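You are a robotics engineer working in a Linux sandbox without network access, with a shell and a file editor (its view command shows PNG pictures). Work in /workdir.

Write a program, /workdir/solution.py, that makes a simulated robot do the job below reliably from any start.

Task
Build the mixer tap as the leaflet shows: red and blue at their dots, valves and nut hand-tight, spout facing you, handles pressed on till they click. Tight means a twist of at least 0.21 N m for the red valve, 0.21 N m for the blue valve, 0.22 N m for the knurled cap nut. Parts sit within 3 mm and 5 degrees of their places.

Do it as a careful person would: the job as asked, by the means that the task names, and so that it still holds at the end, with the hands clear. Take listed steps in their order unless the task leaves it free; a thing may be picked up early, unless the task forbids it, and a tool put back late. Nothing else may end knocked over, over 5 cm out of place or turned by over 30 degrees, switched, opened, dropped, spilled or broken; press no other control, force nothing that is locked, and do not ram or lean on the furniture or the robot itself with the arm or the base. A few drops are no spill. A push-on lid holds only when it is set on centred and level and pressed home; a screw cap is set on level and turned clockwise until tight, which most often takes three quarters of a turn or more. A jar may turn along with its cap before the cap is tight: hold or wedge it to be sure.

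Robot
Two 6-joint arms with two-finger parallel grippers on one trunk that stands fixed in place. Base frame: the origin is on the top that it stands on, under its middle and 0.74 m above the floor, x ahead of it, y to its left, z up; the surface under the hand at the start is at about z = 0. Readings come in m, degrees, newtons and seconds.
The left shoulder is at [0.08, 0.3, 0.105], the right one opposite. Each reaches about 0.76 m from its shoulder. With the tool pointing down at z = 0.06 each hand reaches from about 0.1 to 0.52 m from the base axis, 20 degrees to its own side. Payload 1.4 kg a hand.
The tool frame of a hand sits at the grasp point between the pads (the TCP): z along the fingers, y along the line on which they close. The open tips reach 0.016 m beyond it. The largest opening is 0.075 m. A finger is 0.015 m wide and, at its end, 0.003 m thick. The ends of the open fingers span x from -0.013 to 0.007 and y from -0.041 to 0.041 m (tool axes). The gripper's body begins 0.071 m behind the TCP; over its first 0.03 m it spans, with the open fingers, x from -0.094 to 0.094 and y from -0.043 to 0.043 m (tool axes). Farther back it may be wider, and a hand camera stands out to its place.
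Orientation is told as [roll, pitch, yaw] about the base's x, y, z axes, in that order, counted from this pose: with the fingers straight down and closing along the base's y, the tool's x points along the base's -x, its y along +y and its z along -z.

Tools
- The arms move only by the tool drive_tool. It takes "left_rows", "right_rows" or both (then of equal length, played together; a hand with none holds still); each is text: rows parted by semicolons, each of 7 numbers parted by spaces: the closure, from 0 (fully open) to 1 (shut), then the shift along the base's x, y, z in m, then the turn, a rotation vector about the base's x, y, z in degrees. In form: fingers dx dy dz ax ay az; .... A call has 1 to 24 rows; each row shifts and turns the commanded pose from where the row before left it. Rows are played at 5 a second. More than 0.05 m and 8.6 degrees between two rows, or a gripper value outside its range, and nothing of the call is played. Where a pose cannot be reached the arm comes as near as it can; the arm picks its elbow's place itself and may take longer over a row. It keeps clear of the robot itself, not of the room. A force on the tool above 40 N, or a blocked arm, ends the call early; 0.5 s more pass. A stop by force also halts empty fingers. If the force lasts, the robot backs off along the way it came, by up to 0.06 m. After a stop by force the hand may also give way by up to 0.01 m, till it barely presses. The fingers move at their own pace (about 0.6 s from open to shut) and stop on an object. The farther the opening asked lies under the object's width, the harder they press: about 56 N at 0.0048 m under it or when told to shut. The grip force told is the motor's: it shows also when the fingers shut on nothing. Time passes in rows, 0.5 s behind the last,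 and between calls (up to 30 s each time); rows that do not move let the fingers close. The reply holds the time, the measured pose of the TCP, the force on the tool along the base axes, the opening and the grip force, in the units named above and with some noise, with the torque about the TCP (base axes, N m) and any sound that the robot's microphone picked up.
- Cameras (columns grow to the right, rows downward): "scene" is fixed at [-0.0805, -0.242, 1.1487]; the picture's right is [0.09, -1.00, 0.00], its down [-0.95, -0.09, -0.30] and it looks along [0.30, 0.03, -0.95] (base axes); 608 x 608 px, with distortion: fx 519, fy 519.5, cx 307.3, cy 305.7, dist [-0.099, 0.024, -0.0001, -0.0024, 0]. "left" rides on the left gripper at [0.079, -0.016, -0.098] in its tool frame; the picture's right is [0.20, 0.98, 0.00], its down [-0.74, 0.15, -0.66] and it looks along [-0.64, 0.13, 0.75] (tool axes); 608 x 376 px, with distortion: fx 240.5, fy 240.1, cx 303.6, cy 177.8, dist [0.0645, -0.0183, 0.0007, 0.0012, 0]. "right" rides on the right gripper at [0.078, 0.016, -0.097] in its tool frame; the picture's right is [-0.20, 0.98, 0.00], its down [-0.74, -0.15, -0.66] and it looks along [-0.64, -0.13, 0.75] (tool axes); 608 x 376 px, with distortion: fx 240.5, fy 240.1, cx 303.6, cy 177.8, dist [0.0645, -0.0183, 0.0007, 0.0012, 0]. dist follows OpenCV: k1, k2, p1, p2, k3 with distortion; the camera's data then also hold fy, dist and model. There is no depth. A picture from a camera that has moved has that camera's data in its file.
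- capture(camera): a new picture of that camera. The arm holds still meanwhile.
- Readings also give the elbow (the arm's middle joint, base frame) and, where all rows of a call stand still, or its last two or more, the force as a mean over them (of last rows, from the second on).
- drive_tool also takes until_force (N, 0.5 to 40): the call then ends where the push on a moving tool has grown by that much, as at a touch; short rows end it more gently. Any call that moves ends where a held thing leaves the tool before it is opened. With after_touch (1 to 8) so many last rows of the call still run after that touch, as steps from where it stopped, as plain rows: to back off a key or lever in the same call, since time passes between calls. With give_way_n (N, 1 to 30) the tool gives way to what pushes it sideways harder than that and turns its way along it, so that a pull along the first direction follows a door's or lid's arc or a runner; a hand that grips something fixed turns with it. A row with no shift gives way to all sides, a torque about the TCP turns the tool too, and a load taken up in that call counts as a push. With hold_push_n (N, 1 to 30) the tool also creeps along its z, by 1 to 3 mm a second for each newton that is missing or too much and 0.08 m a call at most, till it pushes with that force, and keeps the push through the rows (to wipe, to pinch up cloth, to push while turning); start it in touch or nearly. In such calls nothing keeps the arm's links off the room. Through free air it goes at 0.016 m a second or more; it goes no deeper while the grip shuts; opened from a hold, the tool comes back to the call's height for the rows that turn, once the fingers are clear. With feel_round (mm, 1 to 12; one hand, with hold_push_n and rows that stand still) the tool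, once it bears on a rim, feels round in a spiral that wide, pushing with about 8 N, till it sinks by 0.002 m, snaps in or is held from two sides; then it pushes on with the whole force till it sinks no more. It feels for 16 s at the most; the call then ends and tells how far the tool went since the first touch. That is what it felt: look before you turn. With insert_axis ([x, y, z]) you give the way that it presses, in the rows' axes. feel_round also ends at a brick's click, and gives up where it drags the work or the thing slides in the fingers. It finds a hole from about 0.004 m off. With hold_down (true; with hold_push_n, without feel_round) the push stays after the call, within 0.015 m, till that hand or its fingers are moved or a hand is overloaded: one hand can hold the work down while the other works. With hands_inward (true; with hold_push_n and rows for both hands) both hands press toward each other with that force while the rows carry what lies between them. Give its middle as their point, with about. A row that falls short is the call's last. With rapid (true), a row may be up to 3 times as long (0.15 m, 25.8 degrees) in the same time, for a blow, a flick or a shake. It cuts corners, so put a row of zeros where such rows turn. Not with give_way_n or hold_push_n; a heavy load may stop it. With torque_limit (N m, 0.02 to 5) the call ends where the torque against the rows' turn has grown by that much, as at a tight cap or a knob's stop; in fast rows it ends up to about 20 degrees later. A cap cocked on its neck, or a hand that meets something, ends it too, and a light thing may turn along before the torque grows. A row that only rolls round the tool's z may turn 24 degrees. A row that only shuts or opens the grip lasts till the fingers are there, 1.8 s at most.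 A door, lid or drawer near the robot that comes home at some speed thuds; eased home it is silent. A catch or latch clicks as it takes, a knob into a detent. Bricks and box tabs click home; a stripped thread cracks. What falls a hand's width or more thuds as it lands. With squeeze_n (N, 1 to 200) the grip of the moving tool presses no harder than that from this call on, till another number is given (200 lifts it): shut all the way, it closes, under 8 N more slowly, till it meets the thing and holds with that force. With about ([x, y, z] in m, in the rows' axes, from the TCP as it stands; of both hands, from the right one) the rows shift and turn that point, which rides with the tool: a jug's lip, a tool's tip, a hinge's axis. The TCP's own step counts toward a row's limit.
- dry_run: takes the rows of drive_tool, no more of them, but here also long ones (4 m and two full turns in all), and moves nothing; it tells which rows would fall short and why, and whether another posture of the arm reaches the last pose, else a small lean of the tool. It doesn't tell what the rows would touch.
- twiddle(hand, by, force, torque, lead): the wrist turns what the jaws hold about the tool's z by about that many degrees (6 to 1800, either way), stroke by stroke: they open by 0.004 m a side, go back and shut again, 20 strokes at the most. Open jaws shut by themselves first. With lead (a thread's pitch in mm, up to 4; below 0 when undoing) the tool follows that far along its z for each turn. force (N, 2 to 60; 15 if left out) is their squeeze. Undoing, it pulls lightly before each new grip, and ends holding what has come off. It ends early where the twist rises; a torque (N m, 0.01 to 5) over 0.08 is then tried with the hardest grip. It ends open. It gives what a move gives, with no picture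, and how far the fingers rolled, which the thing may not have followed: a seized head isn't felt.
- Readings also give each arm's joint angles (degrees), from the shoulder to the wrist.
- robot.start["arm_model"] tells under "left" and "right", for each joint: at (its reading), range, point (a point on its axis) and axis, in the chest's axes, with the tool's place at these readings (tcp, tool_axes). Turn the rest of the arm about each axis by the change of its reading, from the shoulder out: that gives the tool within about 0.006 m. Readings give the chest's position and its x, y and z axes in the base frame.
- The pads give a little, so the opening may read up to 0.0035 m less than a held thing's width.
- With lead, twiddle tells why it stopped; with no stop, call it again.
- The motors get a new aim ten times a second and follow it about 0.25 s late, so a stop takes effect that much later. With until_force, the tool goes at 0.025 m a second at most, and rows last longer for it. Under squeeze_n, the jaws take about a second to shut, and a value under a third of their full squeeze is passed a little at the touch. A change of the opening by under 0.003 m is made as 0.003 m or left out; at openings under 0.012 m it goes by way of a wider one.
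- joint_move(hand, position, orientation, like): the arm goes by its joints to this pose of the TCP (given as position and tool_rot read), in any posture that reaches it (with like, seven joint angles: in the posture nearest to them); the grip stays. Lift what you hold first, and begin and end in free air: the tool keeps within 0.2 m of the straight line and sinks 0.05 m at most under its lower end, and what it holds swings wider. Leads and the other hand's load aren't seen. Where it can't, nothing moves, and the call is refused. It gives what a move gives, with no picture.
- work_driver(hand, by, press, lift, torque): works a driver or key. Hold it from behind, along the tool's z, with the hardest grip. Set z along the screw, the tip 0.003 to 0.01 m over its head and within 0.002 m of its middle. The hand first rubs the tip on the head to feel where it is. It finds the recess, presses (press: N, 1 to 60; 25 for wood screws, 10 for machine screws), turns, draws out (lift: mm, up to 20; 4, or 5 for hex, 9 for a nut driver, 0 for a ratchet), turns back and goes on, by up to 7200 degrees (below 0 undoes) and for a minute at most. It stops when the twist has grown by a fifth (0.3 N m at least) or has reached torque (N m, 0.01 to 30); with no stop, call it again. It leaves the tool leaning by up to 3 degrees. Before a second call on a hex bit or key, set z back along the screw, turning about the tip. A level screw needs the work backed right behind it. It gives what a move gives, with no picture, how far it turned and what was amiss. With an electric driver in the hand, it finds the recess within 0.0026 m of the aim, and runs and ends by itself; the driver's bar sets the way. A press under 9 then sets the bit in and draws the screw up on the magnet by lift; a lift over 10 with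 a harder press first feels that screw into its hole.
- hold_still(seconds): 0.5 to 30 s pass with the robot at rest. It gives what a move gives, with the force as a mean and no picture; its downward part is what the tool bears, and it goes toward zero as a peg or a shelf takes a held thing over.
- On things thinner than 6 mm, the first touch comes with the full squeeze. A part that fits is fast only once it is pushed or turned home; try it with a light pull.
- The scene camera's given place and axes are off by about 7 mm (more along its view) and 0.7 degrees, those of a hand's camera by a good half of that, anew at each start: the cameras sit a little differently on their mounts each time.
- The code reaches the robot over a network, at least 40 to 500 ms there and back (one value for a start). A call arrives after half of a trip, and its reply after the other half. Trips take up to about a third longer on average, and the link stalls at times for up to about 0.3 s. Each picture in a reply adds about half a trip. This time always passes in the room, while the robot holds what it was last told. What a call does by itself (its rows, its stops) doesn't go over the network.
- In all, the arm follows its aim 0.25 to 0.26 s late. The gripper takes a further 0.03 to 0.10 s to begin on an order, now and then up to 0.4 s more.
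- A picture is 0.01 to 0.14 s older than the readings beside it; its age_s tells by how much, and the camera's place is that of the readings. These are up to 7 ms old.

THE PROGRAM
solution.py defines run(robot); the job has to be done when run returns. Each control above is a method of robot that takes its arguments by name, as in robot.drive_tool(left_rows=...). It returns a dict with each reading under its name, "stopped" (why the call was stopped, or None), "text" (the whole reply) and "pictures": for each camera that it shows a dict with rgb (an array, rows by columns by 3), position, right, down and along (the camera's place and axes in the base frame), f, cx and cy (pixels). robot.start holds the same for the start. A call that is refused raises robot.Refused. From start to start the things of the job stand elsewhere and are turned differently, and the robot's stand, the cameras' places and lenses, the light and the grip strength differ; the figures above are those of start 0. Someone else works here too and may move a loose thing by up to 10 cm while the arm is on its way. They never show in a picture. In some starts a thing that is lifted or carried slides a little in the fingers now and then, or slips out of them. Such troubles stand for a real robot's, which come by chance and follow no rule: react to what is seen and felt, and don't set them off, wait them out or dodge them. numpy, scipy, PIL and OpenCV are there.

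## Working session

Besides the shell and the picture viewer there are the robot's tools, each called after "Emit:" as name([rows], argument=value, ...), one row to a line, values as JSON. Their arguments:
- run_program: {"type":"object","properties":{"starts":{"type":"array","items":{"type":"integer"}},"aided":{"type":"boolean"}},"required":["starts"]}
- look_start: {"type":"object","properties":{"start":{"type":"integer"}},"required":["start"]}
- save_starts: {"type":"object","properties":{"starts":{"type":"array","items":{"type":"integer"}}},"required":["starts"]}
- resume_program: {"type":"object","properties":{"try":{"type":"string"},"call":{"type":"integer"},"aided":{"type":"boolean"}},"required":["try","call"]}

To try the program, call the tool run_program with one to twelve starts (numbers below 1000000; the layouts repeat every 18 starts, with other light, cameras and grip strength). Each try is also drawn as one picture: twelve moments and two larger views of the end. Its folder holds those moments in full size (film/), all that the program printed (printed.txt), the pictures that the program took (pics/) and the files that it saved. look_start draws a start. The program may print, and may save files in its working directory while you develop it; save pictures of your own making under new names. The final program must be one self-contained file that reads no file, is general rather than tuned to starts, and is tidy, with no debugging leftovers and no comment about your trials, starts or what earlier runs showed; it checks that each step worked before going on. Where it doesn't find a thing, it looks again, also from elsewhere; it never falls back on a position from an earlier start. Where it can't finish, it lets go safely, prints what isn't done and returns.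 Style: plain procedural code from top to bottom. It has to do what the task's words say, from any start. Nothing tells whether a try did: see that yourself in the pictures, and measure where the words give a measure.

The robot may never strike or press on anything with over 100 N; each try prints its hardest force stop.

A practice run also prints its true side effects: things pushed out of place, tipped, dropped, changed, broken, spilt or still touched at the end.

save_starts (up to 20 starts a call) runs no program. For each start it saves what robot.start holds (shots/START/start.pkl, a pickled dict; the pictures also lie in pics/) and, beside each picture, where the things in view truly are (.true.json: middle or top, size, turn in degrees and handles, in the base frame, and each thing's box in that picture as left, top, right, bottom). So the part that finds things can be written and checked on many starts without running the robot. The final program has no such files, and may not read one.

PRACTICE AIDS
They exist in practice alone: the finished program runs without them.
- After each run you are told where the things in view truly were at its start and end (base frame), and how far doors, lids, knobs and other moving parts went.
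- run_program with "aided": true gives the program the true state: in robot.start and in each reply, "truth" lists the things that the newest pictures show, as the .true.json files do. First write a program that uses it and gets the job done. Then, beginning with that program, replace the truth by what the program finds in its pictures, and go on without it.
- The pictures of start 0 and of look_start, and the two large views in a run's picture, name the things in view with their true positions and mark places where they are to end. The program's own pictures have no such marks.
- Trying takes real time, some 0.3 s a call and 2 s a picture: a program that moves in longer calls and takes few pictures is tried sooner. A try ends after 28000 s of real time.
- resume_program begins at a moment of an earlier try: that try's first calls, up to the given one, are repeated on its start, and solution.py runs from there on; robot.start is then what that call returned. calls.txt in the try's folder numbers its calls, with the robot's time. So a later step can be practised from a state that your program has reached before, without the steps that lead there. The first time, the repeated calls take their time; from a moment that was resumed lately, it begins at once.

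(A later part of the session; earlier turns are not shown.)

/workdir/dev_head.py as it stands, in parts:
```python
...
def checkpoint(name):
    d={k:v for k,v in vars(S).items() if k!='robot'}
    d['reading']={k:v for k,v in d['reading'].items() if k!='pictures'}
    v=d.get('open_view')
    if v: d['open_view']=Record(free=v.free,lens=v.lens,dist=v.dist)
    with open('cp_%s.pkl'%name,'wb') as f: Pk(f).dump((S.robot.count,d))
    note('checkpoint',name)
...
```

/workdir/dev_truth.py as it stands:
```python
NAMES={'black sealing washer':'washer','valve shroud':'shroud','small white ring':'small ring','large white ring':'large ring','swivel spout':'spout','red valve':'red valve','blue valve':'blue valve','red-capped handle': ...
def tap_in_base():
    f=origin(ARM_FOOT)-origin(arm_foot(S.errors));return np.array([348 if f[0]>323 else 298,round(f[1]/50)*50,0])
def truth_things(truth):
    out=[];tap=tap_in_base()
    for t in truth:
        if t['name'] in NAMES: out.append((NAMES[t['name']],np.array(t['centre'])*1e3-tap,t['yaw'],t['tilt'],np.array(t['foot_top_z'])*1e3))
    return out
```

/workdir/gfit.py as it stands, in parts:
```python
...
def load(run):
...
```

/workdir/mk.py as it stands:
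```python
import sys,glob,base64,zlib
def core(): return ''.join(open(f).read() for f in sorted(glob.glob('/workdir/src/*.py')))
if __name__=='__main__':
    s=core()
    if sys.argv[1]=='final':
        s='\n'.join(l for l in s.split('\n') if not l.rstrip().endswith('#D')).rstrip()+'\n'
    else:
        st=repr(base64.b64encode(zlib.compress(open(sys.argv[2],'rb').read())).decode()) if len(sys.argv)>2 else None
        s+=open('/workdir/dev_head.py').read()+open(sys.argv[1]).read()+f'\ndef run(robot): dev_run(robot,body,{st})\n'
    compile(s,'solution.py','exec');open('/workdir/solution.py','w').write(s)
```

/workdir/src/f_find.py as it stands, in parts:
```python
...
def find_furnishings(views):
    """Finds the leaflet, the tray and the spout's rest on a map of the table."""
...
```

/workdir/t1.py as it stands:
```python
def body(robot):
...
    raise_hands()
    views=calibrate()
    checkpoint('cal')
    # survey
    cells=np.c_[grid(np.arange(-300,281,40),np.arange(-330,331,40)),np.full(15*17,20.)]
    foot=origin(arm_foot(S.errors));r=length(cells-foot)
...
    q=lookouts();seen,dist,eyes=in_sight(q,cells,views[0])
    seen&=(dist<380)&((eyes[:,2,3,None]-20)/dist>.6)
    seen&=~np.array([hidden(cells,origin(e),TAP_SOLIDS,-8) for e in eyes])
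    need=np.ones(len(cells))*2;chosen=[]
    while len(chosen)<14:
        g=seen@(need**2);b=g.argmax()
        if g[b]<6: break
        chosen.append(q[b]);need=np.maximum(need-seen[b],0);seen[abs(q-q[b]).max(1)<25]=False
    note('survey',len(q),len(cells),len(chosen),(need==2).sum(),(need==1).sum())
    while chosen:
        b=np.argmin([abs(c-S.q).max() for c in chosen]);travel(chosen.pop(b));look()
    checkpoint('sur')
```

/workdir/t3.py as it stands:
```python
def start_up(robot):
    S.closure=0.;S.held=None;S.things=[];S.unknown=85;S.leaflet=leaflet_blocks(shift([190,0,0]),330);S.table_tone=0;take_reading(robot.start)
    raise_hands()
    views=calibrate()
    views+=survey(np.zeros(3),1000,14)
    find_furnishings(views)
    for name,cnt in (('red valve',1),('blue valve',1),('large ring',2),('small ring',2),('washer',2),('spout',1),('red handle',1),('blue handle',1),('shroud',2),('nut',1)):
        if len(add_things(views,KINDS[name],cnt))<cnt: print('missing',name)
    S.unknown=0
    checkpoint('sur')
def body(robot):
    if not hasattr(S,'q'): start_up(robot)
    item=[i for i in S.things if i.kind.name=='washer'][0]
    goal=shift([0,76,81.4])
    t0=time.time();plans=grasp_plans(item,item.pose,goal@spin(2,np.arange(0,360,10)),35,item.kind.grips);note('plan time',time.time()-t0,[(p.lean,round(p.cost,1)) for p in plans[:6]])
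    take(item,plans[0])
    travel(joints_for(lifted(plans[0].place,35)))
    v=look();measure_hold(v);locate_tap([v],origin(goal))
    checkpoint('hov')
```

Emit:
resume_program(try="017_start4", call=322, aided=true)

```text
start 4: the program ran to its end; ended at 488 s after 27 calls; force stops 0; side effects: none; picture: runs/018_start4/film.png
truly, at the start (base frame, m): black sealing washer middle [0.26, 0.122, 0.021], turned -91.0 degrees; valve shroud middle [0.176, -0.354, 0.023], turned 92.0 degrees; small white ring middle [0.395, 0.119, 0.02], turned -91.0 degrees; large white ring middle [0.46, 0.117, 0.02], turned -91.0 degrees; black sealing washer middle [0.259, 0.058, 0.021], turned -91.0 degrees; valve shroud middle [0.258, -0.364, 0.023], turned -134.0 degrees; small white ring middle [0.394, 0.055, 0.02], turned -91.0 degrees; large white ring middle [0.459, 0.053, 0.02], turned -91.0 degrees; swivel spout middle [0.458, -0.244, 0.045], turned -178.0 degrees; red valve middle [0.327, 0.12, 0.041], turned -91.0 degrees; red-capped handle middle [0.273, -0.222, 0.014], turned 36.0 degrees; blue valve middle [0.431, -0.025, 0.016], turned -160.0 degrees; blue-capped handle middle [0.348, -0.344, 0.014], turned 144.0 degrees; knurled cap nut middle [0.255, -0.135, 0.011], turned 129.0 degrees; clear juice cup middle [0.368, 0.285, 0.026], turned -90.0 degrees; crank middle [0.478, 0.329, 0.039], turned -90.0 degrees
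truly, at the end (base frame, m): black sealing washer middle [0.348, -0.226, 0.084], turned -163.0 degrees; valve shroud middle [0.176, -0.354, 0.023], turned 92.0 degrees; small white ring middle [0.395, 0.119, 0.02], turned -91.0 degrees; large white ring middle [0.46, 0.117, 0.02], turned -91.0 degrees; black sealing washer middle [0.347, -0.074, 0.084], turned -160.0 degrees; valve shroud middle [0.258, -0.364, 0.023], turned -134.0 degrees; small white ring middle [0.394, 0.055, 0.02], turned -91.0 degrees; large white ring middle [0.187, -0.072, 0.004], turned -79.0 degrees; swivel spout middle [0.458, -0.244, 0.045], turned -178.0 degrees; red valve middle [0.348, -0.074, 0.101], turned -119.0 degrees; red-capped handle middle [0.273, -0.222, 0.014], turned 36.0 degrees; blue valve middle [0.431, -0.025, 0.016], turned -160.0 degrees; blue-capped handle middle [0.348, -0.344, 0.014], turned 144.0 degrees; knurled cap nut middle [0.255, -0.135, 0.011], turned 129.0 degrees; grey spout rest middle [0.458, -0.235, 0.023], turned -88.0 degrees; clear juice cup middle [0.368, 0.285, 0.026], turned -90.0 degrees
Traceback (most recent call last):
  File "solution.py", line 1434, in dev_run
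    try: body(spy)
         ~~~~^^^^^
  File "solution.py", line 1449, in body
    tap=sight(job);versus(tap)
  File "solution.py", line 1385, in sight
    check_hold()
    ~~~~~~~~~~^^
  File "solution.py", line 1269, in check_hold
    raise Failed("a part slipped out of the fingers")
<run_path>.Failed: a part slipped out of the fingers

calls 349 real 81 cpu 1
```

```bash
cd /workdir && cut -c1-360 runs/018_start4/log.txt | grep -v settle
```

```text
[323] hold large ring 0.38 0.74 [ 0.06 -0.29 -0.11 -0.43 -0.05  0.59] 37.0
[323] tap 0.87 516 [ 0.1  -0.35  0.03 -0.38  0.16  0.29] doubt [0.06 0.12 0.06 0.08 0.07 0.07]
[323]    est [  2.32  -0.3  127.89] true [ -2.  -2. 130.] diff [ 4.32  1.7  -2.11] tilt 1.2 true 0
[326] hold large ring 0.38 0.72 [ 0.21  0.5  -0.38  0.24 -0.06 -0.17] 37.0
[326] tap 0.87 511 [ 0.11 -0.32  0.15 -0.6   0.44  0.16] doubt [0.06 0.12 0.06 0.08 0.08 0.07]
[326]    est [  1.77   0.15 123.09] true [ -3.  -2. 126.] diff [ 4.77  2.15 -2.91] tilt 0.7 true 1
[327] at [1.67 0.73 2.3 ]
[328] felt [  3.79   1.73 -49.48] ['t: 464.5', 'the right tool went since the first touch: [0.0001, -0.0001, -0.0001]'] [-0.3, -1.2, 8.9]
[329] hold large ring 0.27 0.63 [ 0.16 -2.12 -0.26  0.57  0.01 -0.7 ] 37.0
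[329] tap 0.8 494 [ 0.06 -0.22 -0.03 -1.18  0.38 -0.09] doubt [0.04 0.13 0.06 0.09 0.07 0.04]
[329]    est [ 3.6   1.41 70.13] true [ 0.  0. 72.] diff [ 3.6   1.41 -1.87] tilt 5.3 true 5
[333] hold large ring 0.43 0.84 [-0.41  0.23  0.67 -0.61  0.09  0.82] 37.0
[333] tap 0.88 521 [ 0.13 -0.32 -0.09 -0.25 -0.99  0.06] doubt [0.06 0.12 0.06 0.09 0.08 0.07]
[333]    est [ -2.64   1.18 123.56] true [ -7.  -1. 126.] diff [ 4.36  2.18 -2.44] tilt 1.2 true 1
[334] at [-3.36  2.24 -1.13]
[335] stopped stopped in row 2 (right hand): it sank and bears again, or is held from two sides; the commanded pose is now the measured one []
[335] felt [ 2.83  3.4  -6.51] ['t: 474.2', 'the right tool went since the first touch: [0.0048, 0.0018, -0.0051]', 'stopped in row 2 (right hand): it sank and bears again, or is held from two sides; the commanded pose is now the measured one'] [-0.4, -0.1, 0.1]
[336] hold large ring 0.33 0.67 [ 1.04  0.37 -1.76  0.36  0.02  5.01] 35.6
[336] tap 0.84 534 [ 0.01 -0.38 -0.01 -0.3  -0.55  0.36] doubt [0.06 0.11 0.06 0.08 0.07 0.06]
[336]    est [  4.43   3.69 107.5 ] true [ -4.   0. 117.] diff [ 8.43  3.69 -9.5 ] tilt 2.7 true 26
[340] hold large ring 0.5 0.66 [-0.6   0.61  1.03 -1.77  0.02  3.59] 35.6
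[340] tap 0.87 524 [ 0.18 -0.33 -0.12  0.24 -0.87  0.11] doubt [0.07 0.12 0.06 0.09 0.08 0.07]
[340]    est [  0.26   1.34 121.51] true [-10.  -4. 134.] diff [ 10.26   5.34 -12.49] tilt 1.0 true 23
[341] at [-2.02  0.42 -1.23]
[342] stopped stopped in row 2 (right hand): it sank and bears again, or is held from two sides; the commanded pose is now the measured one []
[342] felt [ 5.06  6.04 -7.81] ['t: 482.2', 'the right tool went since the first touch: [0.0052, 0.0049, -0.0064]', 'stopped in row 2 (right hand): it sank and bears again, or is held from two sides; the commanded pose is now the measured one'] [0.4, -0.6, 0.3]
[343] hold large ring 0.32 0.53 [-1.26 -6.46  1.97  1.1  -0.17  0.97] 34.8
[343] tap 0.86 538 [ 0.1  -0.42  0.05 -0.24 -0.34  0.42] doubt [0.06 0.12 0.06 0.08 0.07 0.06]
[343]    est [  5.08   4.99 109.52] true [ -6.  -1. 122.] diff [ 11.08   5.99 -12.48] tilt 10.7 true 58
[346] hold large ring 0.49 0.64 [-0.16 -5.51  0.29  0.22 -0.3  -2.2 ] 34.8
[346] tap 0.87 517 [ 0.   -0.51  0.09 -0.53  0.32  0.03] doubt [0.08 0.12 0.06 0.09 0.09 0.09]
[346]    est [  0.11  -3.76 127.33] true [ -8.  -7. 140.] diff [  8.11   3.24 -12.67] tilt 5.6 true 50
[347] at [ 0.43 -2.14 -0.66]
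[348] stopped stopped in row 2 (right hand): the held thing left the tool; the commanded pose is now the measured one []
[348] felt [  0.66  -1.52 -13.81] ['t: 487.8', 'heard: thud', 'stopped in row 2 (right hand): the held thing left the tool; the commanded pose is now the measured one'] [2.3, -1.0, 0.4]
[349] Traceback (most recent call last):
  File "solution.py", line 1434, in dev_run
    try: body(spy)
         ~~~~^^^^^
  File "solution.py", line 1449, in body
    tap=sight(job);versus(tap)
  File "solution.py", line 1385, in sight
    check_hold()
    ~~~~~~~~~~^^
  File "solution.py", line 1269, in check_hold
    raise Failed("a part slipped out of the fingers")
<run_path>.Failed: a part slipped out of the fingers
```

```bash
cd /workdir && cat e1.py; cat d1.py; python -c "
import json,glob
t=json.load(open(glob.glob('shots/1/pics/*scene.true.json')[0]))
t=t if isinstance(t,list) else t.get('things',t)
for x in t: print(x)
" | cut -c1-330
```

```text
exec(open('off.py').read())
from scipy.optimize import least_squares
LOG=io.StringIO()
def collect(run):
    f=f'runs/{run}/sight.pkl'
    restore(run,'cal');C=calls(run)
    if os.path.exists(f): return pickle.load(open(f,'rb'))
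    S.sightings=[];ex=[]
    for n in shots(C):
        v=load_view(run,n,C);q=S.q.copy();fd=find_tap(v)
        if fd and fd.count>250:
            add_sighting(v,fd)
            rows=np.array([[float(x) for x in r.split()] for r in C[n-1]['kw']['right_rows'].split(';')]);rows=rows[abs(rows[:,1:]).sum(1)>0]
            T=forward(q);T2=T.copy();T2[:3,3]-=rows[-1,1:4]*100;T2[:3,:3]=motion(np.r_[-rows[-1,4:]*.1,0,0,0])[:3,:3]@T[:3,:3]
            ex.append((n,q-backward(T2)))
    pickle.dump((S.sightings,ex),open(f,'wb'));return S.sightings,ex
def taus(q,com=(0,0,-40)):
    frames = joint_frames(q)
    masses = ((3, 12.0, origin(frames[2])), (4, 7.0, origin(frames[3])),(6, 11.0, carry(frames[5], com)))
    return np.stack([sum(w*np.sum(np.cross(at-origin(frames[j]),-UP)*frames[j][...,:3,AXES[j]],-1) for last,w,at in masses if j<last) for j in range(6)],-1)*SENSES/1000
if __name__=='__main__':
  for run in sys.argv[1:]:
    sg,ex=collect(run);q,eyes,W=(np.array(c) for c in zip(*sg));d=np.array([e[1] for e in ex]);tau=taus(q,(-8,0,-40));print(run,len(q))
    feats={'flex':tau,'sgn':np.tanh(tau/.02),'dir':np.tanh(d/.05),'gain':(q-q.mean(0))/57,'sin':np.sin(np.radians(2*q)),'cos':np.cos(np.radians(2*q))}
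    def solve(use,show=False):
        sp=np.r_[ERROR_SPREAD[:6],ERROR_SPREAD[12:],np.ones(6*len(use))];
        def eye(x): return arm_foot(np.r_[np.zeros(12),x[6:12]])@forward(q+x[:6]+sum(feats[u]*x[18+6*k:24+6*k] for k,u in enumerate(use)))@CAMERA_MOUNT@motion(x[12:18])
        def res(y):
            x=y*sp;return np.r_[(W@numbers(eyes@inverse(eye(x)))[...,None]).ravel(),y[:12],S.error_weights[18:,18:]@(y[12:18]-S.error_prior[18:]/sp[12:18]),y[18:]]
        s=least_squares(res,np.zeros(len(sp)),max_nfev=10);x=s.x*sp
        print(use,'chi2 %.0f'%(2*s.cost),x[:6],x[6:12],*[x[18+6*k:24+6*k] for k in range(len(use))])
        if show:
            qt=backward(inverse(arm_foot(np.r_[np.zeros(12),x[6:12]]))@eyes@inverse(CAMERA_MOUNT@motion(x[12:18])))
            for i in np.argsort(tau[:,4]): print(ex[i][0],q[i].round(0),qt[i]-q[i],tau[i,3:],np.sign(d[i]).astype(int))
    for use in (['flex'],['flex','sgn'],['flex','dir'],['flex','gain'],['flex','sin','cos']): solve(use)
    solve(['flex','sgn','dir'],True)
exec(open('off.py').read());exec(open('dev_truth.py').read())
LOG=io.StringIO()
for run in sys.argv[1:]:
  restore(run,'cal');C=calls(run);sh=shots(C)
  vs=[load_view(run,n,C) for n in sh]
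  T={}
  for c in C.values():
    for t in c['reply'].get('truth') or []: T[(t['name'],tuple(t['centre']))]=t
  TT=truth_things(T.values());tap=tap_in_base()
  t0=time.time();find_furnishings(vs);print(run,[(i.kind.name,numbers(i.pose)[2:5]) for i in S.things])
  for name,cnt in (('red valve',1),('blue valve',1),('large ring',2),('small ring',2),('washer',2),('spout',1),('red handle',1),('blue handle',1),('shroud',2),('nut',1)):
    sort=KINDS[name];t0=time.time();cl=candidates(vs,sort);o=[];got=[]
    for P,s in cl:
        p=carry(P,sort.middle if name!='spout' else [54.5,0,37])
        if any(length(p-g)<25 for g in got[:cnt]): continue
        d=min([length((t[1]-p)) for t in TT if t[0]==name]+[999])
        o.append('%s%.0f %.2f'%('OK' if d<8 else 'xx%s'%p.round(),d,s))
        if len(got)<cnt and s>.2: S.things.append(thing(sort,P))
        got.append(p)
    print(' ',name,'%.0fs'%(time.time()-t0),' | '.join(o[:cnt+1]))
{'name': 'black sealing washer', 'centre': [0.201, 0.002, 0.021], 'size': [0.034, 0.034, 0.005], 'yaw': -89.0, 'tilt': 0, 'foot_top_z': [0.018, 0.023], 'box': [221, 283, 238, 300]}
{'name': 'valve shroud', 'centre': [0.447, -0.485, 0.023], 'size': [0.046, 0.046, 0.046], 'yaw': -67.0, 'tilt': 0, 'foot_top_z': [0.0, 0.047], 'box': [480, 331, 509, 357]}
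{'name': 'small white ring', 'centre': [0.336, 0.005, 0.02], 'size': [0.022, 0.022, 0.004], 'yaw': -89.0, 'tilt': 0, 'foot_top_z': [0.018, 0.022], 'box': [265, 236, 275, 247]}
{'name': 'large white ring', 'centre': [0.401, 0.007, 0.02], 'size': [0.038, 0.036, 0.004], 'yaw': -89.0, 'tilt': 0, 'foot_top_z': [0.018, 0.022], 'box': [280, 210, 298, 227]}
{'name': 'black sealing washer', 'centre': [0.203, -0.062, 0.021], 'size': [0.034, 0.034, 0.005], 'yaw': -89.0, 'tilt': 0, 'foot_top_z': [0.018, 0.023], 'box': [245, 301, 262, 318]}
{'name': 'valve shroud', 'centre': [0.113, -0.45, 0.023], 'size': [0.046, 0.046, 0.046], 'yaw': 116.0, 'tilt': 0, 'foot_top_z': [0.0, 0.047], 'box': [369, 457, 396, 482]}
{'name': 'small white ring', 'centre': [0.338, -0.059, 0.02], 'size': [0.022, 0.022, 0.004], 'yaw': -89.0, 'tilt': 0, 'foot_top_z': [0.018, 0.022], 'box': [289, 254, 300, 264]}
{'name': 'large white ring', 'centre': [0.403, -0.057, 0.02], 'size': [0.038, 0.036, 0.004], 'yaw': -89.0, 'tilt': 0, 'foot_top_z': [0.018, 0.022], 'box': [304, 227, 323, 244]}
{'name': 'swivel spout', 'centre': [0.442, -0.274, 0.023], 'size': [0.036, 0.145, 0.073], 'yaw': 69.0, 'tilt': 90, 'foot_top_z': [-0.001, 0.047], 'box': [375, 250, 436, 315]}
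{'name': 'red valve', 'centre': [0.15, -0.027, 0.016], 'size': [0.031, 0.031, 0.062], 'yaw': -147.0, 'tilt': 90, 'foot_top_z': [0.0, 0.031], 'box': [216, 305, 232, 336]}
{'name': 'red-capped handle', 'centre': [0.234, -0.242, 0.014], 'size': [0.05, 0.05, 0.028], 'yaw': -84.0, 'tilt': 0, 'foot_top_z': [0.0, 0.028], 'box': [323, 344, 339, 364]}
{'name': 'blue valve', 'centre': [0.178, -0.112, 0.016], 'size': [0.031, 0.031, 0.062], 'yaw': -88.0, 'tilt': 90, 'foot_top_z': [0.0, 0.031], 'box': [252, 325, 280, 347]}
{'name': 'blue-capped handle', 'centre': [0.351, -0.475, 0.014], 'size': [0.05, 0.05, 0.028], 'yaw': -10.0, 'tilt': 0, 'foot_top_z': [0.0, 0.028], 'box': [454, 368, 475, 390]}
{'name': 'knurled cap nut', 'centre': [0.227, -0.439, 0.011], 'size': [0.036, 0.036, 0.022], 'yaw': 75.0, 'tilt': 0, 'foot_top_z': [0.0, 0.022], 'box': [402, 409, 421, 427]}
{'name': 'juicer stand', 'centre': [0.348, 0.375, 0.058], 'size': [0.25, 0.104, 0.116], 'yaw': -90.0, 'tilt': 0, 'foot_top_z': [0.0, 0.116], 'box': [93, 100, 197, 188]}
{'name': 'white thrust washer', 'centre': [0.478, 0.34, 0.02], 'size': [0.028, 0.028, 0.004], 'yaw': -90.0, 'tilt': 0, 'foot_top_z': [0.018, 0.023], 'box': [188, 103, 196, 111]}
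```

```bash
cd /workdir && cat t1.py | head -20; python - <<'E'
s=open('t3.py').read()
s=s.replace("    find_furnishings(views)\n","    checkpoint('cal')\n    find_furnishings(views)\n")
open('t3.py','w').write(s)
E
cat > t8.py <<'E'
exec(open('/workdir/t4.py').read())
def body(robot): start_up(robot)
E
python mk.py t8.py
```

```text
def body(robot):
    S.closure=0.;S.held=None;S.things=[];S.unknown=85;S.leaflet=leaflet_blocks(shift([190,0,0]),330);take_reading(robot.start)
    raise_hands()
    views=calibrate()
    checkpoint('cal')
    # survey
    cells=np.c_[grid(np.arange(-300,281,40),np.arange(-330,331,40)),np.full(15*17,20.)]
    foot=origin(arm_foot(S.errors));r=length(cells-foot)
    cells=cells[(r>110)&(r<640)&(distances(cells,ROOM[1:]).min(1)>0)&(cells[:,0]>foot[0]-20)]
    q=lookouts();seen,dist,eyes=in_sight(q,cells,views[0])
    seen&=(dist<380)&((eyes[:,2,3,None]-20)/dist>.6)
    seen&=~np.array([hidden(cells,origin(e),TAP_SOLIDS,-8) for e in eyes])
    need=np.ones(len(cells))*2;chosen=[]
    while len(chosen)<14:
        g=seen@(need**2);b=g.argmax()
        if g[b]<6: break
        chosen.append(q[b]);need=np.maximum(need-seen[b],0);seen[abs(q-q[b]).max(1)<25]=False
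    note('survey',len(q),len(cells),len(chosen),(need==2).sum(),(need==1).sum())
    while chosen:
        b=np.argmin([abs(c-S.q).max() for c in chosen]);travel(chosen.pop(b));look()
```

Emit:
run_program(starts=[5,7,8,10,11,12,13,14,15,16,17], aided=true)

```text
start 5: the program ran to its end; ended at 93 s after 53 calls; force stops 0; side effects: none; picture: runs/019_start5/film.png
truly, at the start (base frame, m): black sealing washer middle [0.258, 0.022, 0.021], turned -90.0 degrees; valve shroud middle [0.278, -0.28, 0.023], turned -153.0 degrees; small white ring middle [0.393, 0.022, 0.02], turned -90.0 degrees; large white ring middle [0.458, 0.022, 0.02], turned -90.0 degrees; black sealing washer middle [0.258, -0.042, 0.021], turned -90.0 degrees; valve shroud middle [0.189, -0.559, 0.023], turned -125.0 degrees; small white ring middle [0.393, -0.042, 0.02], turned -90.0 degrees; large white ring middle [0.458, -0.042, 0.02], turned -90.0 degrees; swivel spout middle [0.464, -0.339, 0.045], turned -171.0 degrees; red valve middle [0.313, 0.07, 0.016], turned 91.0 degrees; red-capped handle middle [0.261, -0.403, 0.014], turned 79.0 degrees; blue valve middle [0.362, -0.097, 0.016], turned -20.0 degrees; blue-capped handle middle [0.268, -0.483, 0.014], turned 106.0 degrees; knurled cap nut middle [0.113, -0.495, 0.011], turned -124.0 degrees; juicer stand middle [0.348, 0.375, 0.058], turned -90.0 degrees; white thrust washer middle [0.478, 0.34, 0.02], turned -90.0 degrees
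truly, at the end (base frame, m): black sealing washer middle [0.258, 0.022, 0.021], turned -90.0 degrees; valve shroud middle [0.278, -0.28, 0.023], turned -153.0 degrees; small white ring middle [0.393, 0.022, 0.02], turned -90.0 degrees; large white ring middle [0.458, 0.022, 0.02], turned -90.0 degrees; black sealing washer middle [0.258, -0.042, 0.021], turned -90.0 degrees; valve shroud middle [0.189, -0.559, 0.023], turned -125.0 degrees; small white ring middle [0.393, -0.042, 0.02], turned -90.0 degrees; large white ring middle [0.458, -0.042, 0.02], turned -90.0 degrees; swivel spout middle [0.464, -0.339, 0.045], turned -171.0 degrees; red valve middle [0.313, 0.07, 0.016], turned 91.0 degrees; red-capped handle middle [0.261, -0.403, 0.014], turned 79.0 degrees; blue valve middle [0.362, -0.097, 0.016], turned -20.0 degrees; blue-capped handle middle [0.268, -0.483, 0.014], turned 106.0 degrees; knurled cap nut middle [0.113, -0.495, 0.011], turned -124.0 degrees; juicer stand middle [0.348, 0.375, 0.058], turned -90.0 degrees; white thrust washer middle [0.478, 0.34, 0.02], turned -90.0 degrees
missing small ring
calls 53 real 219 cpu 32

start 7: the program ran to its end; ended at 90 s after 54 calls; force stops 0; side effects: none; picture: runs/019_start7/film.png
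truly, at the start (base frame, m): black sealing washer middle [0.222, 0.101, 0.021], turned -94.0 degrees; valve shroud middle [0.523, -0.432, 0.023], turned 132.0 degrees; small white ring middle [0.356, 0.091, 0.02], turned -94.0 degrees; large white ring middle [0.421, 0.086, 0.02], turned -94.0 degrees; black sealing washer middle [0.217, 0.037, 0.021], turned -94.0 degrees; valve shroud middle [0.201, -0.251, 0.023], turned 112.0 degrees; small white ring middle [0.352, 0.027, 0.02], turned -94.0 degrees; large white ring middle [0.416, 0.022, 0.02], turned -94.0 degrees; swivel spout middle [0.435, -0.228, 0.045], turned 176.0 degrees; red valve middle [0.28, 0.146, 0.016], turned 179.0 degrees; red-capped handle middle [0.413, -0.376, 0.014], turned 52.0 degrees; blue valve middle [0.292, 0.062, 0.025], turned -27.0 degrees; blue-capped handle middle [0.253, -0.445, 0.014], turned -106.0 degrees; clear juice cup middle [0.368, 0.285, 0.026], turned -90.0 degrees; crank middle [0.478, 0.329, 0.039], turned -90.0 degrees; grey spout rest middle [0.436, -0.218, 0.023], turned -94.0 degrees
truly, at the end (base frame, m): black sealing washer middle [0.222, 0.101, 0.021], turned -94.0 degrees; valve shroud middle [0.523, -0.432, 0.023], turned 132.0 degrees; small white ring middle [0.356, 0.091, 0.02], turned -94.0 degrees; large white ring middle [0.421, 0.086, 0.02], turned -94.0 degrees; black sealing washer middle [0.217, 0.037, 0.021], turned -94.0 degrees; valve shroud middle [0.201, -0.251, 0.023], turned 112.0 degrees; small white ring middle [0.352, 0.027, 0.02], turned -94.0 degrees; large white ring middle [0.416, 0.022, 0.02], turned -94.0 degrees; swivel spout middle [0.435, -0.228, 0.045], turned 176.0 degrees; red valve middle [0.28, 0.146, 0.016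], turned 179.0 degrees; red-capped handle middle [0.413, -0.376, 0.014], turned 52.0 degrees; blue valve middle [0.292, 0.062, 0.025], turned -27.0 degrees; knurled cap nut middle [0.241, -0.368, 0.011], turned 92.0 degrees; clear juice cup middle [0.368, 0.285, 0.026], turned -90.0 degrees; juicer stand middle [0.348, 0.475, 0.058], turned -90.0 degrees; grey spout rest middle [0.436, -0.218, 0.023], turned -94.0 degrees
missing small ring
missing washer
calls 54 real 197 cpu 31

start 8: the program ran to its end; ended at 91 s after 54 calls; force stops 0; side effects: none; picture: runs/019_start8/film.png
truly, at the start (base frame, m): black sealing washer middle [0.258, 0.122, 0.021], turned -90.0 degrees; valve shroud middle [0.187, -0.341, 0.023], turned -73.0 degrees; small white ring middle [0.393, 0.122, 0.02], turned -90.0 degrees; large white ring middle [0.458, 0.122, 0.02], turned -90.0 degrees; black sealing washer middle [0.258, 0.058, 0.021], turned -90.0 degrees; valve shroud middle [0.441, -0.382, 0.023], turned 28.0 degrees; small white ring middle [0.393, 0.058, 0.02], turned -90.0 degrees; large white ring middle [0.458, 0.058, 0.02], turned -90.0 degrees; swivel spout middle [0.448, -0.215, 0.045], turned 174.0 degrees; red valve middle [0.325, 0.122, 0.041], turned -90.0 degrees; red-capped handle middle [0.289, -0.343, 0.014], turned 24.0 degrees; blue valve middle [0.365, -0.004, 0.016], turned 2.0 degrees; blue-capped handle middle [0.288, -0.448, 0.014], turned 27.0 degrees; knurled cap nut middle [0.237, -0.259, 0.011], turned -135.0 degrees; clear juice cup middle [0.368, 0.285, 0.026], turned -90.0 degrees; crank middle [0.478, 0.329, 0.039], turned -90.0 degrees
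truly, at the end (base frame, m): black sealing washer middle [0.258, 0.122, 0.021], turned -90.0 degrees; valve shroud middle [0.187, -0.341, 0.023], turned -73.0 degrees; small white ring middle [0.393, 0.122, 0.02], turned -90.0 degrees; large white ring middle [0.458, 0.122, 0.02], turned -90.0 degrees; black sealing washer middle [0.258, 0.058, 0.021], turned -90.0 degrees; valve shroud middle [0.441, -0.382, 0.023], turned 28.0 degrees; small white ring middle [0.393, 0.058, 0.02], turned -90.0 degrees; large white ring middle [0.458, 0.058, 0.02], turned -90.0 degrees; swivel spout middle [0.448, -0.215, 0.045], turned 174.0 degrees; red valve middle [0.325, 0.122, 0.041], turned -90.0 degrees; red-capped handle middle [0.289, -0.343, 0.014], turned 24.0 degrees; blue-capped handle middle [0.288, -0.448, 0.014], turned 27.0 degrees; knurled cap nut middle [0.237, -0.259, 0.011], turned -135.0 degrees; grey parts board middle [0.358, 0.09, 0.011], turned -90.0 degrees; pip sieve middle [0.253, 0.198, 0.009], turned -90.0 degrees; clear juice cup middle [0.368, 0.285, 0.026], turned -90.0 degrees
calls 54 real 208 cpu 32

start 10: the program ran to its end; ended at 107 s after 55 calls; force stops 0; side effects: none; picture: runs/019_start10/film.png
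truly, at the start (base frame, m): black sealing washer middle [0.258, 0.122, 0.021], turned -90.0 degrees; valve shroud middle [0.338, -0.402, 0.023], turned 112.0 degrees; small white ring middle [0.393, 0.122, 0.02], turned -90.0 degrees; large white ring middle [0.458, 0.122, 0.02], turned -90.0 degrees; black sealing washer middle [0.258, 0.058, 0.021], turned -90.0 degrees; valve shroud middle [0.6, -0.45, 0.023], turned 4.0 degrees; small white ring middle [0.393, 0.058, 0.02], turned -90.0 degrees; large white ring middle [0.458, 0.058, 0.02], turned -90.0 degrees; swivel spout middle [0.451, -0.2, 0.045], turned 174.0 degrees; red valve middle [0.325, 0.122, 0.041], turned -90.0 degrees; red-capped handle middle [0.241, -0.209, 0.014], turned -99.0 degrees; blue valve middle [0.416, -0.017, 0.016], turned -116.0 degrees; blue-capped handle middle [0.436, -0.407, 0.014], turned -138.0 degrees; clear juice cup middle [0.368, 0.285, 0.026], turned -90.0 degrees; crank middle [0.478, 0.329, 0.039], turned -90.0 degrees; green pulp cup middle [0.368, 0.198, 0.026], turned -90.0 degrees
truly, at the end (base frame, m): black sealing washer middle [0.258, 0.122, 0.021], turned -90.0 degrees; valve shroud middle [0.338, -0.402, 0.023], turned 112.0 degrees; small white ring middle [0.393, 0.122, 0.02], turned -90.0 degrees; large white ring middle [0.458, 0.122, 0.02], turned -90.0 degrees; black sealing washer middle [0.258, 0.058, 0.021], turned -90.0 degrees; valve shroud middle [0.6, -0.45, 0.023], turned 4.0 degrees; large white ring middle [0.458, 0.058, 0.02], turned -90.0 degrees; swivel spout middle [0.451, -0.2, 0.045], turned 174.0 degrees; red-capped handle middle [0.241, -0.209, 0.014], turned -99.0 degrees; blue valve middle [0.416, -0.017, 0.016], turned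 -116.0 degrees; blue-capped handle middle [0.436, -0.407, 0.014], turned -138.0 degrees; knurled cap nut middle [0.146, -0.404, 0.011], turned -31.0 degrees; juicer stand middle [0.348, 0.475, 0.058], turned -90.0 degrees; clear juice cup middle [0.368, 0.285, 0.026], turned -90.0 degrees; brown auger middle [0.253, 0.29, 0.048], turned -90.0 degrees; crank middle [0.478, 0.329, 0.039], turned -90.0 degrees
calls 55 real 232 cpu 32

start 11: the program ran to its end; ended at 85 s after 54 calls; force stops 0; side effects: none; picture: runs/019_start11/film.png
truly, at the start (base frame, m): black sealing washer middle [0.258, 0.172, 0.021], turned -90.0 degrees; valve shroud middle [0.488, -0.227, 0.023], turned 12.0 degrees; small white ring middle [0.393, 0.172, 0.02], turned -90.0 degrees; large white ring middle [0.458, 0.172, 0.02], turned -90.0 degrees; black sealing washer middle [0.258, 0.108, 0.021], turned -90.0 degrees; valve shroud middle [0.229, -0.153, 0.023], turned 99.0 degrees; small white ring middle [0.393, 0.108, 0.02], turned -90.0 degrees; large white ring middle [0.458, 0.108, 0.02], turned -90.0 degrees; swivel spout middle [0.459, -0.065, 0.045], turned -166.0 degrees; red valve middle [0.354, 0.176, 0.025], turned 46.0 degrees; red-capped handle middle [0.331, -0.324, 0.014], turned -51.0 degrees; blue valve middle [0.345, 0.058, 0.015], turned 64.0 degrees; blue-capped handle middle [0.236, -0.331, 0.014], turned 176.0 degrees; knurled cap nut middle [0.115, -0.131, 0.011], turned -57.0 degrees; clear juice cup middle [0.368, 0.335, 0.026], turned -90.0 degrees; green pulp cup middle [0.368, 0.248, 0.026], turned -90.0 degrees
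truly, at the end (base frame, m): black sealing washer middle [0.258, 0.172, 0.021], turned -90.0 degrees; valve shroud middle [0.488, -0.227, 0.023], turned 12.0 degrees; small white ring middle [0.393, 0.172, 0.02], turned -90.0 degrees; large white ring middle [0.458, 0.172, 0.02], turned -90.0 degrees; black sealing washer middle [0.258, 0.108, 0.021], turned -90.0 degrees; valve shroud middle [0.229, -0.153, 0.023], turned 99.0 degrees; small white ring middle [0.393, 0.108, 0.02], turned -90.0 degrees; large white ring middle [0.458, 0.108, 0.02], turned -90.0 degrees; swivel spout middle [0.459, -0.065, 0.045], turned -166.0 degrees; red valve middle [0.354, 0.176, 0.025], turned 46.0 degrees; red-capped handle middle [0.331, -0.324, 0.014], turned -51.0 degrees; blue valve middle [0.345, 0.058, 0.015], turned 64.0 degrees; blue-capped handle middle [0.236, -0.331, 0.014], turned 176.0 degrees; knurled cap nut middle [0.115, -0.131, 0.011], turned -57.0 degrees; grey parts board middle [0.358, 0.14, 0.011], turned -90.0 degrees; clear juice cup middle [0.368, 0.335, 0.026], turned -90.0 degrees
calls 54 real 194 cpu 33

start 12: the program ran to its end; ended at 80 s after 53 calls; force stops 0; side effects: none; picture: runs/019_start12/film.png
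truly, at the start (base frame, m): black sealing washer middle [0.208, 0.172, 0.021], turned -90.0 degrees; valve shroud middle [0.178, 0.004, 0.023], turned -151.0 degrees; large white ring middle [0.408, 0.172, 0.02], turned -90.0 degrees; black sealing washer middle [0.208, 0.108, 0.021], turned -90.0 degrees; valve shroud middle [0.373, -0.285, 0.023], turned 164.0 degrees; small white ring middle [0.343, 0.108, 0.02], turned -90.0 degrees; large white ring middle [0.408, 0.108, 0.02], turned -90.0 degrees; swivel spout middle [0.409, -0.111, 0.045], turned -176.0 degrees; red valve middle [0.275, 0.172, 0.041], turned -90.0 degrees; red-capped handle middle [0.16, -0.141, 0.014], turned 6.0 degrees; blue valve middle [0.353, 0.049, 0.016], turned -172.0 degrees; blue-capped handle middle [0.293, -0.338, 0.014], turned -126.0 degrees; knurled cap nut middle [0.173, -0.321, 0.011], turned 120.0 degrees; crank middle [0.428, 0.379, 0.039], turned -90.0 degrees; green pusher middle [0.428, 0.245, 0.016], turned -90.0 degrees; clear juice cup middle [0.318, 0.335, 0.026], turned -90.0 degrees
truly, at the end (base frame, m): black sealing washer middle [0.208, 0.172, 0.021], turned -90.0 degrees; valve shroud middle [0.178, 0.004, 0.023], turned -151.0 degrees; large white ring middle [0.408, 0.172, 0.02], turned -90.0 degrees; black sealing washer middle [0.208, 0.108, 0.021], turned -90.0 degrees; valve shroud middle [0.373, -0.285, 0.023], turned 164.0 degrees; small white ring middle [0.343, 0.108, 0.02], turned -90.0 degrees; large white ring middle [0.408, 0.108, 0.02], turned -90.0 degrees; swivel spout middle [0.409, -0.111, 0.045], turned -176.0 degrees; red-capped handle middle [0.16, -0.141, 0.014], turned 6.0 degrees; blue valve middle [0.353, 0.049, 0.016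], turned -172.0 degrees; blue-capped handle middle [0.293, -0.338, 0.014], turned -126.0 degrees; knurled cap nut middle [0.173, -0.321, 0.011], turned 120.0 degrees; crank middle [0.428, 0.379, 0.039], turned -90.0 degrees; clear juice cup middle [0.318, 0.335, 0.026], turned -90.0 degrees; grey spout rest middle [0.408, -0.101, 0.023], turned -86.0 degrees; green pulp cup middle [0.318, 0.248, 0.026], turned -90.0 degrees
missing washer
calls 53 real 219 cpu 34

start 13: the program ran to its end; ended at 104 s after 55 calls; force stops 0; side effects: none; picture: runs/019_start13/film.png
truly, at the start (base frame, m): black sealing washer middle [0.258, 0.022, 0.021], turned -90.0 degrees; valve shroud middle [0.247, -0.206, 0.023], turned -130.0 degrees; small white ring middle [0.393, 0.022, 0.02], turned -90.0 degrees; large white ring middle [0.458, 0.022, 0.02], turned -90.0 degrees; black sealing washer middle [0.258, -0.042, 0.021], turned -90.0 degrees; valve shroud middle [0.145, -0.5, 0.023], turned -85.0 degrees; small white ring middle [0.393, -0.042, 0.02], turned -90.0 degrees; large white ring middle [0.458, -0.042, 0.02], turned -90.0 degrees; swivel spout middle [0.442, -0.255, 0.045], turned 176.0 degrees; red valve middle [0.325, 0.022, 0.041], turned -90.0 degrees; red-capped handle middle [0.478, -0.488, 0.014], turned 13.0 degrees; blue valve middle [0.354, -0.094, 0.017], turned 158.0 degrees; blue-capped handle middle [0.372, -0.535, 0.014], turned -9.0 degrees; knurled cap nut middle [0.35, -0.469, 0.011], turned -175.0 degrees; juicer stand middle [0.348, 0.375, 0.058], turned -90.0 degrees; white thrust washer middle [0.478, 0.34, 0.02], turned -90.0 degrees
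truly, at the end (base frame, m): black sealing washer middle [0.258, 0.022, 0.021], turned -90.0 degrees; valve shroud middle [0.247, -0.206, 0.023], turned -130.0 degrees; small white ring middle [0.393, 0.022, 0.02], turned -90.0 degrees; large white ring middle [0.458, 0.022, 0.02], turned -90.0 degrees; black sealing washer middle [0.258, -0.042, 0.021], turned -90.0 degrees; valve shroud middle [0.145, -0.5, 0.023], turned -85.0 degrees; small white ring middle [0.393, -0.042, 0.02], turned -90.0 degrees; large white ring middle [0.458, -0.042, 0.02], turned -90.0 degrees; swivel spout middle [0.442, -0.255, 0.045], turned 176.0 degrees; red valve middle [0.325, 0.022, 0.041], turned -90.0 degrees; red-capped handle middle [0.478, -0.488, 0.014], turned 13.0 degrees; blue valve middle [0.354, -0.094, 0.017], turned 158.0 degrees; blue-capped handle middle [0.372, -0.535, 0.014], turned -9.0 degrees; knurled cap nut middle [0.35, -0.469, 0.011], turned -175.0 degrees; juicer stand middle [0.348, 0.375, 0.058], turned -90.0 degrees; white thrust washer middle [0.478, 0.34, 0.02], turned -90.0 degrees
calls 55 real 203 cpu 32

start 14: the program ran to its end; ended at 84 s after 54 calls; force stops 0; side effects: none; picture: runs/019_start14/film.png
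truly, at the start (base frame, m): black sealing washer middle [0.258, 0.072, 0.021], turned -90.0 degrees; valve shroud middle [0.267, -0.28, 0.023], turned -128.0 degrees; small white ring middle [0.393, 0.072, 0.02], turned -90.0 degrees; large white ring middle [0.458, 0.072, 0.02], turned -90.0 degrees; black sealing washer middle [0.258, 0.008, 0.021], turned -90.0 degrees; small white ring middle [0.393, 0.008, 0.02], turned -90.0 degrees; large white ring middle [0.458, 0.008, 0.02], turned -90.0 degrees; swivel spout middle [0.456, -0.21, 0.045], turned -160.0 degrees; red valve middle [0.288, -0.05, 0.016], turned 148.0 degrees; red-capped handle middle [0.438, -0.392, 0.014], turned 141.0 degrees; blue valve middle [0.346, -0.04, 0.015], turned 94.0 degrees; blue-capped handle middle [0.271, -0.438, 0.014], turned -2.0 degrees; knurled cap nut middle [0.307, -0.352, 0.011], turned -73.0 degrees; crank middle [0.478, 0.279, 0.039], turned -90.0 degrees; clear juice cup middle [0.368, 0.235, 0.026], turned -90.0 degrees; blue draining board middle [0.478, 0.35, 0.014], turned -90.0 degrees
truly, at the end (base frame, m): valve shroud middle [0.267, -0.28, 0.023], turned -128.0 degrees; small white ring middle [0.393, 0.072, 0.02], turned -90.0 degrees; large white ring middle [0.458, 0.072, 0.02], turned -90.0 degrees; black sealing washer middle [0.258, 0.008, 0.021], turned -90.0 degrees; valve shroud middle [0.122, -0.414, 0.023], turned -84.0 degrees; large white ring middle [0.458, 0.008, 0.02], turned -90.0 degrees; swivel spout middle [0.456, -0.21, 0.045], turned -160.0 degrees; red valve middle [0.288, -0.05, 0.016], turned 148.0 degrees; red-capped handle middle [0.438, -0.392, 0.014], turned 141.0 degrees; blue valve middle [0.346, -0.04, 0.015],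 turned 94.0 degrees; blue-capped handle middle [0.271, -0.438, 0.014], turned -2.0 degrees; knurled cap nut middle [0.307, -0.352, 0.011], turned -73.0 degrees; juicer stand middle [0.348, 0.425, 0.058], turned -90.0 degrees; clear juice cup middle [0.368, 0.235, 0.026], turned -90.0 degrees; crank middle [0.478, 0.279, 0.039], turned -90.0 degrees; blue draining board middle [0.478, 0.35, 0.014], turned -90.0 degrees
calls 54 real 193 cpu 31

start 15: the program ran to its end; ended at 87 s after 55 calls; force stops 0; side effects: none; picture: runs/019_start15/film.png
truly, at the start (base frame, m): black sealing washer middle [0.185, -0.154, 0.021], turned -73.0 degrees; valve shroud middle [0.403, -0.561, 0.023], turned 138.0 degrees; small white ring middle [0.315, -0.113, 0.02], turned -71.0 degrees; large white ring middle [0.376, -0.094, 0.02], turned -73.0 degrees; black sealing washer middle [0.205, -0.215, 0.021], turned -73.0 degrees; valve shroud middle [0.229, -0.625, 0.023], turned 164.0 degrees; small white ring middle [0.333, -0.175, 0.02], turned -73.0 degrees; large white ring middle [0.395, -0.155, 0.02], turned -73.0 degrees; swivel spout middle [0.43, -0.386, 0.045], turned -170.0 degrees; red valve middle [0.296, -0.139, 0.025], turned 14.0 degrees; red-capped handle middle [0.26, -0.456, 0.014], turned 12.0 degrees; blue valve middle [0.255, -0.259, 0.016], turned 47.0 degrees; blue-capped handle middle [0.152, -0.451, 0.014], turned -118.0 degrees; knurled cap nut middle [0.123, -0.546, 0.011], turned 106.0 degrees; juicer stand middle [0.348, 0.275, 0.058], turned -90.0 degrees; orange sealing ring middle [0.478, 0.315, 0.02], turned -90.0 degrees
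truly, at the end (base frame, m): black sealing washer middle [0.185, -0.154, 0.021], turned -73.0 degrees; valve shroud middle [0.403, -0.561, 0.023], turned 138.0 degrees; small white ring middle [0.315, -0.113, 0.02], turned -71.0 degrees; large white ring middle [0.376, -0.094, 0.02], turned -73.0 degrees; black sealing washer middle [0.205, -0.215, 0.021], turned -73.0 degrees; valve shroud middle [0.229, -0.625, 0.023], turned 164.0 degrees; small white ring middle [0.333, -0.175, 0.02], turned -73.0 degrees; large white ring middle [0.395, -0.155, 0.02], turned -73.0 degrees; swivel spout middle [0.43, -0.386, 0.045], turned -170.0 degrees; red valve middle [0.296, -0.139, 0.025], turned 14.0 degrees; red-capped handle middle [0.26, -0.456, 0.014], turned 12.0 degrees; blue valve middle [0.255, -0.259, 0.016], turned 47.0 degrees; blue-capped handle middle [0.152, -0.451, 0.014], turned -118.0 degrees; knurled cap nut middle [0.123, -0.546, 0.011], turned 106.0 degrees; pip sieve middle [0.253, -0.002, 0.009], turned -90.0 degrees; brown auger middle [0.253, 0.09, 0.048], turned -90.0 degrees
calls 55 real 200 cpu 32

start 16: the program ran to its end; ended at 89 s after 54 calls; force stops 0; side effects: none; picture: runs/019_start16/film.png
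truly, at the start (base frame, m): black sealing washer middle [0.258, 0.172, 0.021], turned -90.0 degrees; valve shroud middle [0.416, -0.229, 0.023], turned -66.0 degrees; small white ring middle [0.393, 0.172, 0.02], turned -90.0 degrees; large white ring middle [0.458, 0.172, 0.02], turned -90.0 degrees; black sealing washer middle [0.258, 0.108, 0.021], turned -90.0 degrees; valve shroud middle [0.475, -0.39, 0.023], turned 63.0 degrees; small white ring middle [0.393, 0.108, 0.02], turned -90.0 degrees; large white ring middle [0.458, 0.108, 0.02], turned -90.0 degrees; swivel spout middle [0.48, -0.084, 0.045], turned -179.0 degrees; red valve middle [0.325, 0.172, 0.041], turned -90.0 degrees; red-capped handle middle [0.262, -0.261, 0.014], turned -113.0 degrees; blue valve middle [0.364, 0.052, 0.015], turned 44.0 degrees; blue-capped handle middle [0.355, -0.334, 0.014], turned -152.0 degrees; knurled cap nut middle [0.164, -0.288, 0.011], turned 148.0 degrees; clear juice cup middle [0.368, 0.335, 0.026], turned -90.0 degrees; green pulp cup middle [0.368, 0.248, 0.026], turned -90.0 degrees
truly, at the end (base frame, m): black sealing washer middle [0.258, 0.172, 0.021], turned -90.0 degrees; valve shroud middle [0.416, -0.229, 0.023], turned -66.0 degrees; small white ring middle [0.393, 0.172, 0.02], turned -90.0 degrees; large white ring middle [0.458, 0.172, 0.02], turned -90.0 degrees; black sealing washer middle [0.258, 0.108, 0.021], turned -90.0 degrees; valve shroud middle [0.475, -0.39, 0.023], turned 63.0 degrees; small white ring middle [0.393, 0.108, 0.02], turned -90.0 degrees; large white ring middle [0.458, 0.108, 0.02], turned -90.0 degrees; swivel spout middle [0.48, -0.084, 0.045], turned -179.0 degrees; red valve middle [0.325, 0.172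, 0.041], turned -90.0 degrees; red-capped handle middle [0.262, -0.261, 0.014], turned -113.0 degrees; blue valve middle [0.364, 0.052, 0.015], turned 44.0 degrees; blue-capped handle middle [0.355, -0.334, 0.014], turned -152.0 degrees; knurled cap nut middle [0.164, -0.288, 0.011], turned 148.0 degrees; grey parts board middle [0.358, 0.14, 0.011], turned -90.0 degrees; clear juice cup middle [0.368, 0.335, 0.026], turned -90.0 degrees
calls 54 real 224 cpu 33

start 17: the program ran to its end; ended at 86 s after 53 calls; force stops 0; side effects: none; picture: runs/019_start17/film.png
truly, at the start (base frame, m): black sealing washer middle [0.205, 0.0, 0.021], turned -87.0 degrees; valve shroud middle [0.532, -0.514, 0.023], turned 10.0 degrees; small white ring middle [0.34, 0.007, 0.02], turned -87.0 degrees; large white ring middle [0.405, 0.011, 0.02], turned -87.0 degrees; black sealing washer middle [0.208, -0.064, 0.021], turned -87.0 degrees; valve shroud middle [0.336, -0.477, 0.023], turned -78.0 degrees; small white ring middle [0.343, -0.057, 0.02], turned -87.0 degrees; large white ring middle [0.408, -0.053, 0.02], turned -87.0 degrees; swivel spout middle [0.462, -0.347, 0.045], turned -178.0 degrees; red valve middle [0.272, 0.003, 0.041], turned -87.0 degrees; red-capped handle middle [0.234, -0.413, 0.014], turned -39.0 degrees; blue valve middle [0.353, -0.104, 0.017], turned 144.0 degrees; blue-capped handle middle [0.196, -0.557, 0.014], turned -44.0 degrees; knurled cap nut middle [0.28, -0.33, 0.011], turned -52.0 degrees; juicer stand middle [0.348, 0.375, 0.058], turned -90.0 degrees; white thrust washer middle [0.478, 0.34, 0.02], turned -90.0 degrees
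truly, at the end (base frame, m): black sealing washer middle [0.205, 0.0, 0.021], turned -87.0 degrees; valve shroud middle [0.532, -0.514, 0.023], turned 10.0 degrees; large white ring middle [0.405, 0.011, 0.02], turned -87.0 degrees; black sealing washer middle [0.208, -0.064, 0.021], turned -87.0 degrees; valve shroud middle [0.336, -0.477, 0.023], turned -78.0 degrees; small white ring middle [0.343, -0.057, 0.02], turned -87.0 degrees; large white ring middle [0.408, -0.053, 0.02], turned -87.0 degrees; swivel spout middle [0.462, -0.347, 0.045], turned -178.0 degrees; red valve middle [0.272, 0.003, 0.041], turned -87.0 degrees; blue valve middle [0.353, -0.104, 0.017], turned 144.0 degrees; blue-capped handle middle [0.196, -0.557, 0.014], turned -44.0 degrees; knurled cap nut middle [0.28, -0.33, 0.011], turned -52.0 degrees; juicer stand middle [0.348, 0.375, 0.058], turned -90.0 degrees; white thrust washer middle [0.478, 0.34, 0.02], turned -90.0 degrees; orange sealing ring middle [0.478, 0.415, 0.02], turned -90.0 degrees; blue draining board middle [0.478, 0.3, 0.014], turned -90.0 degrees
calls 53 real 215 cpu 31
```

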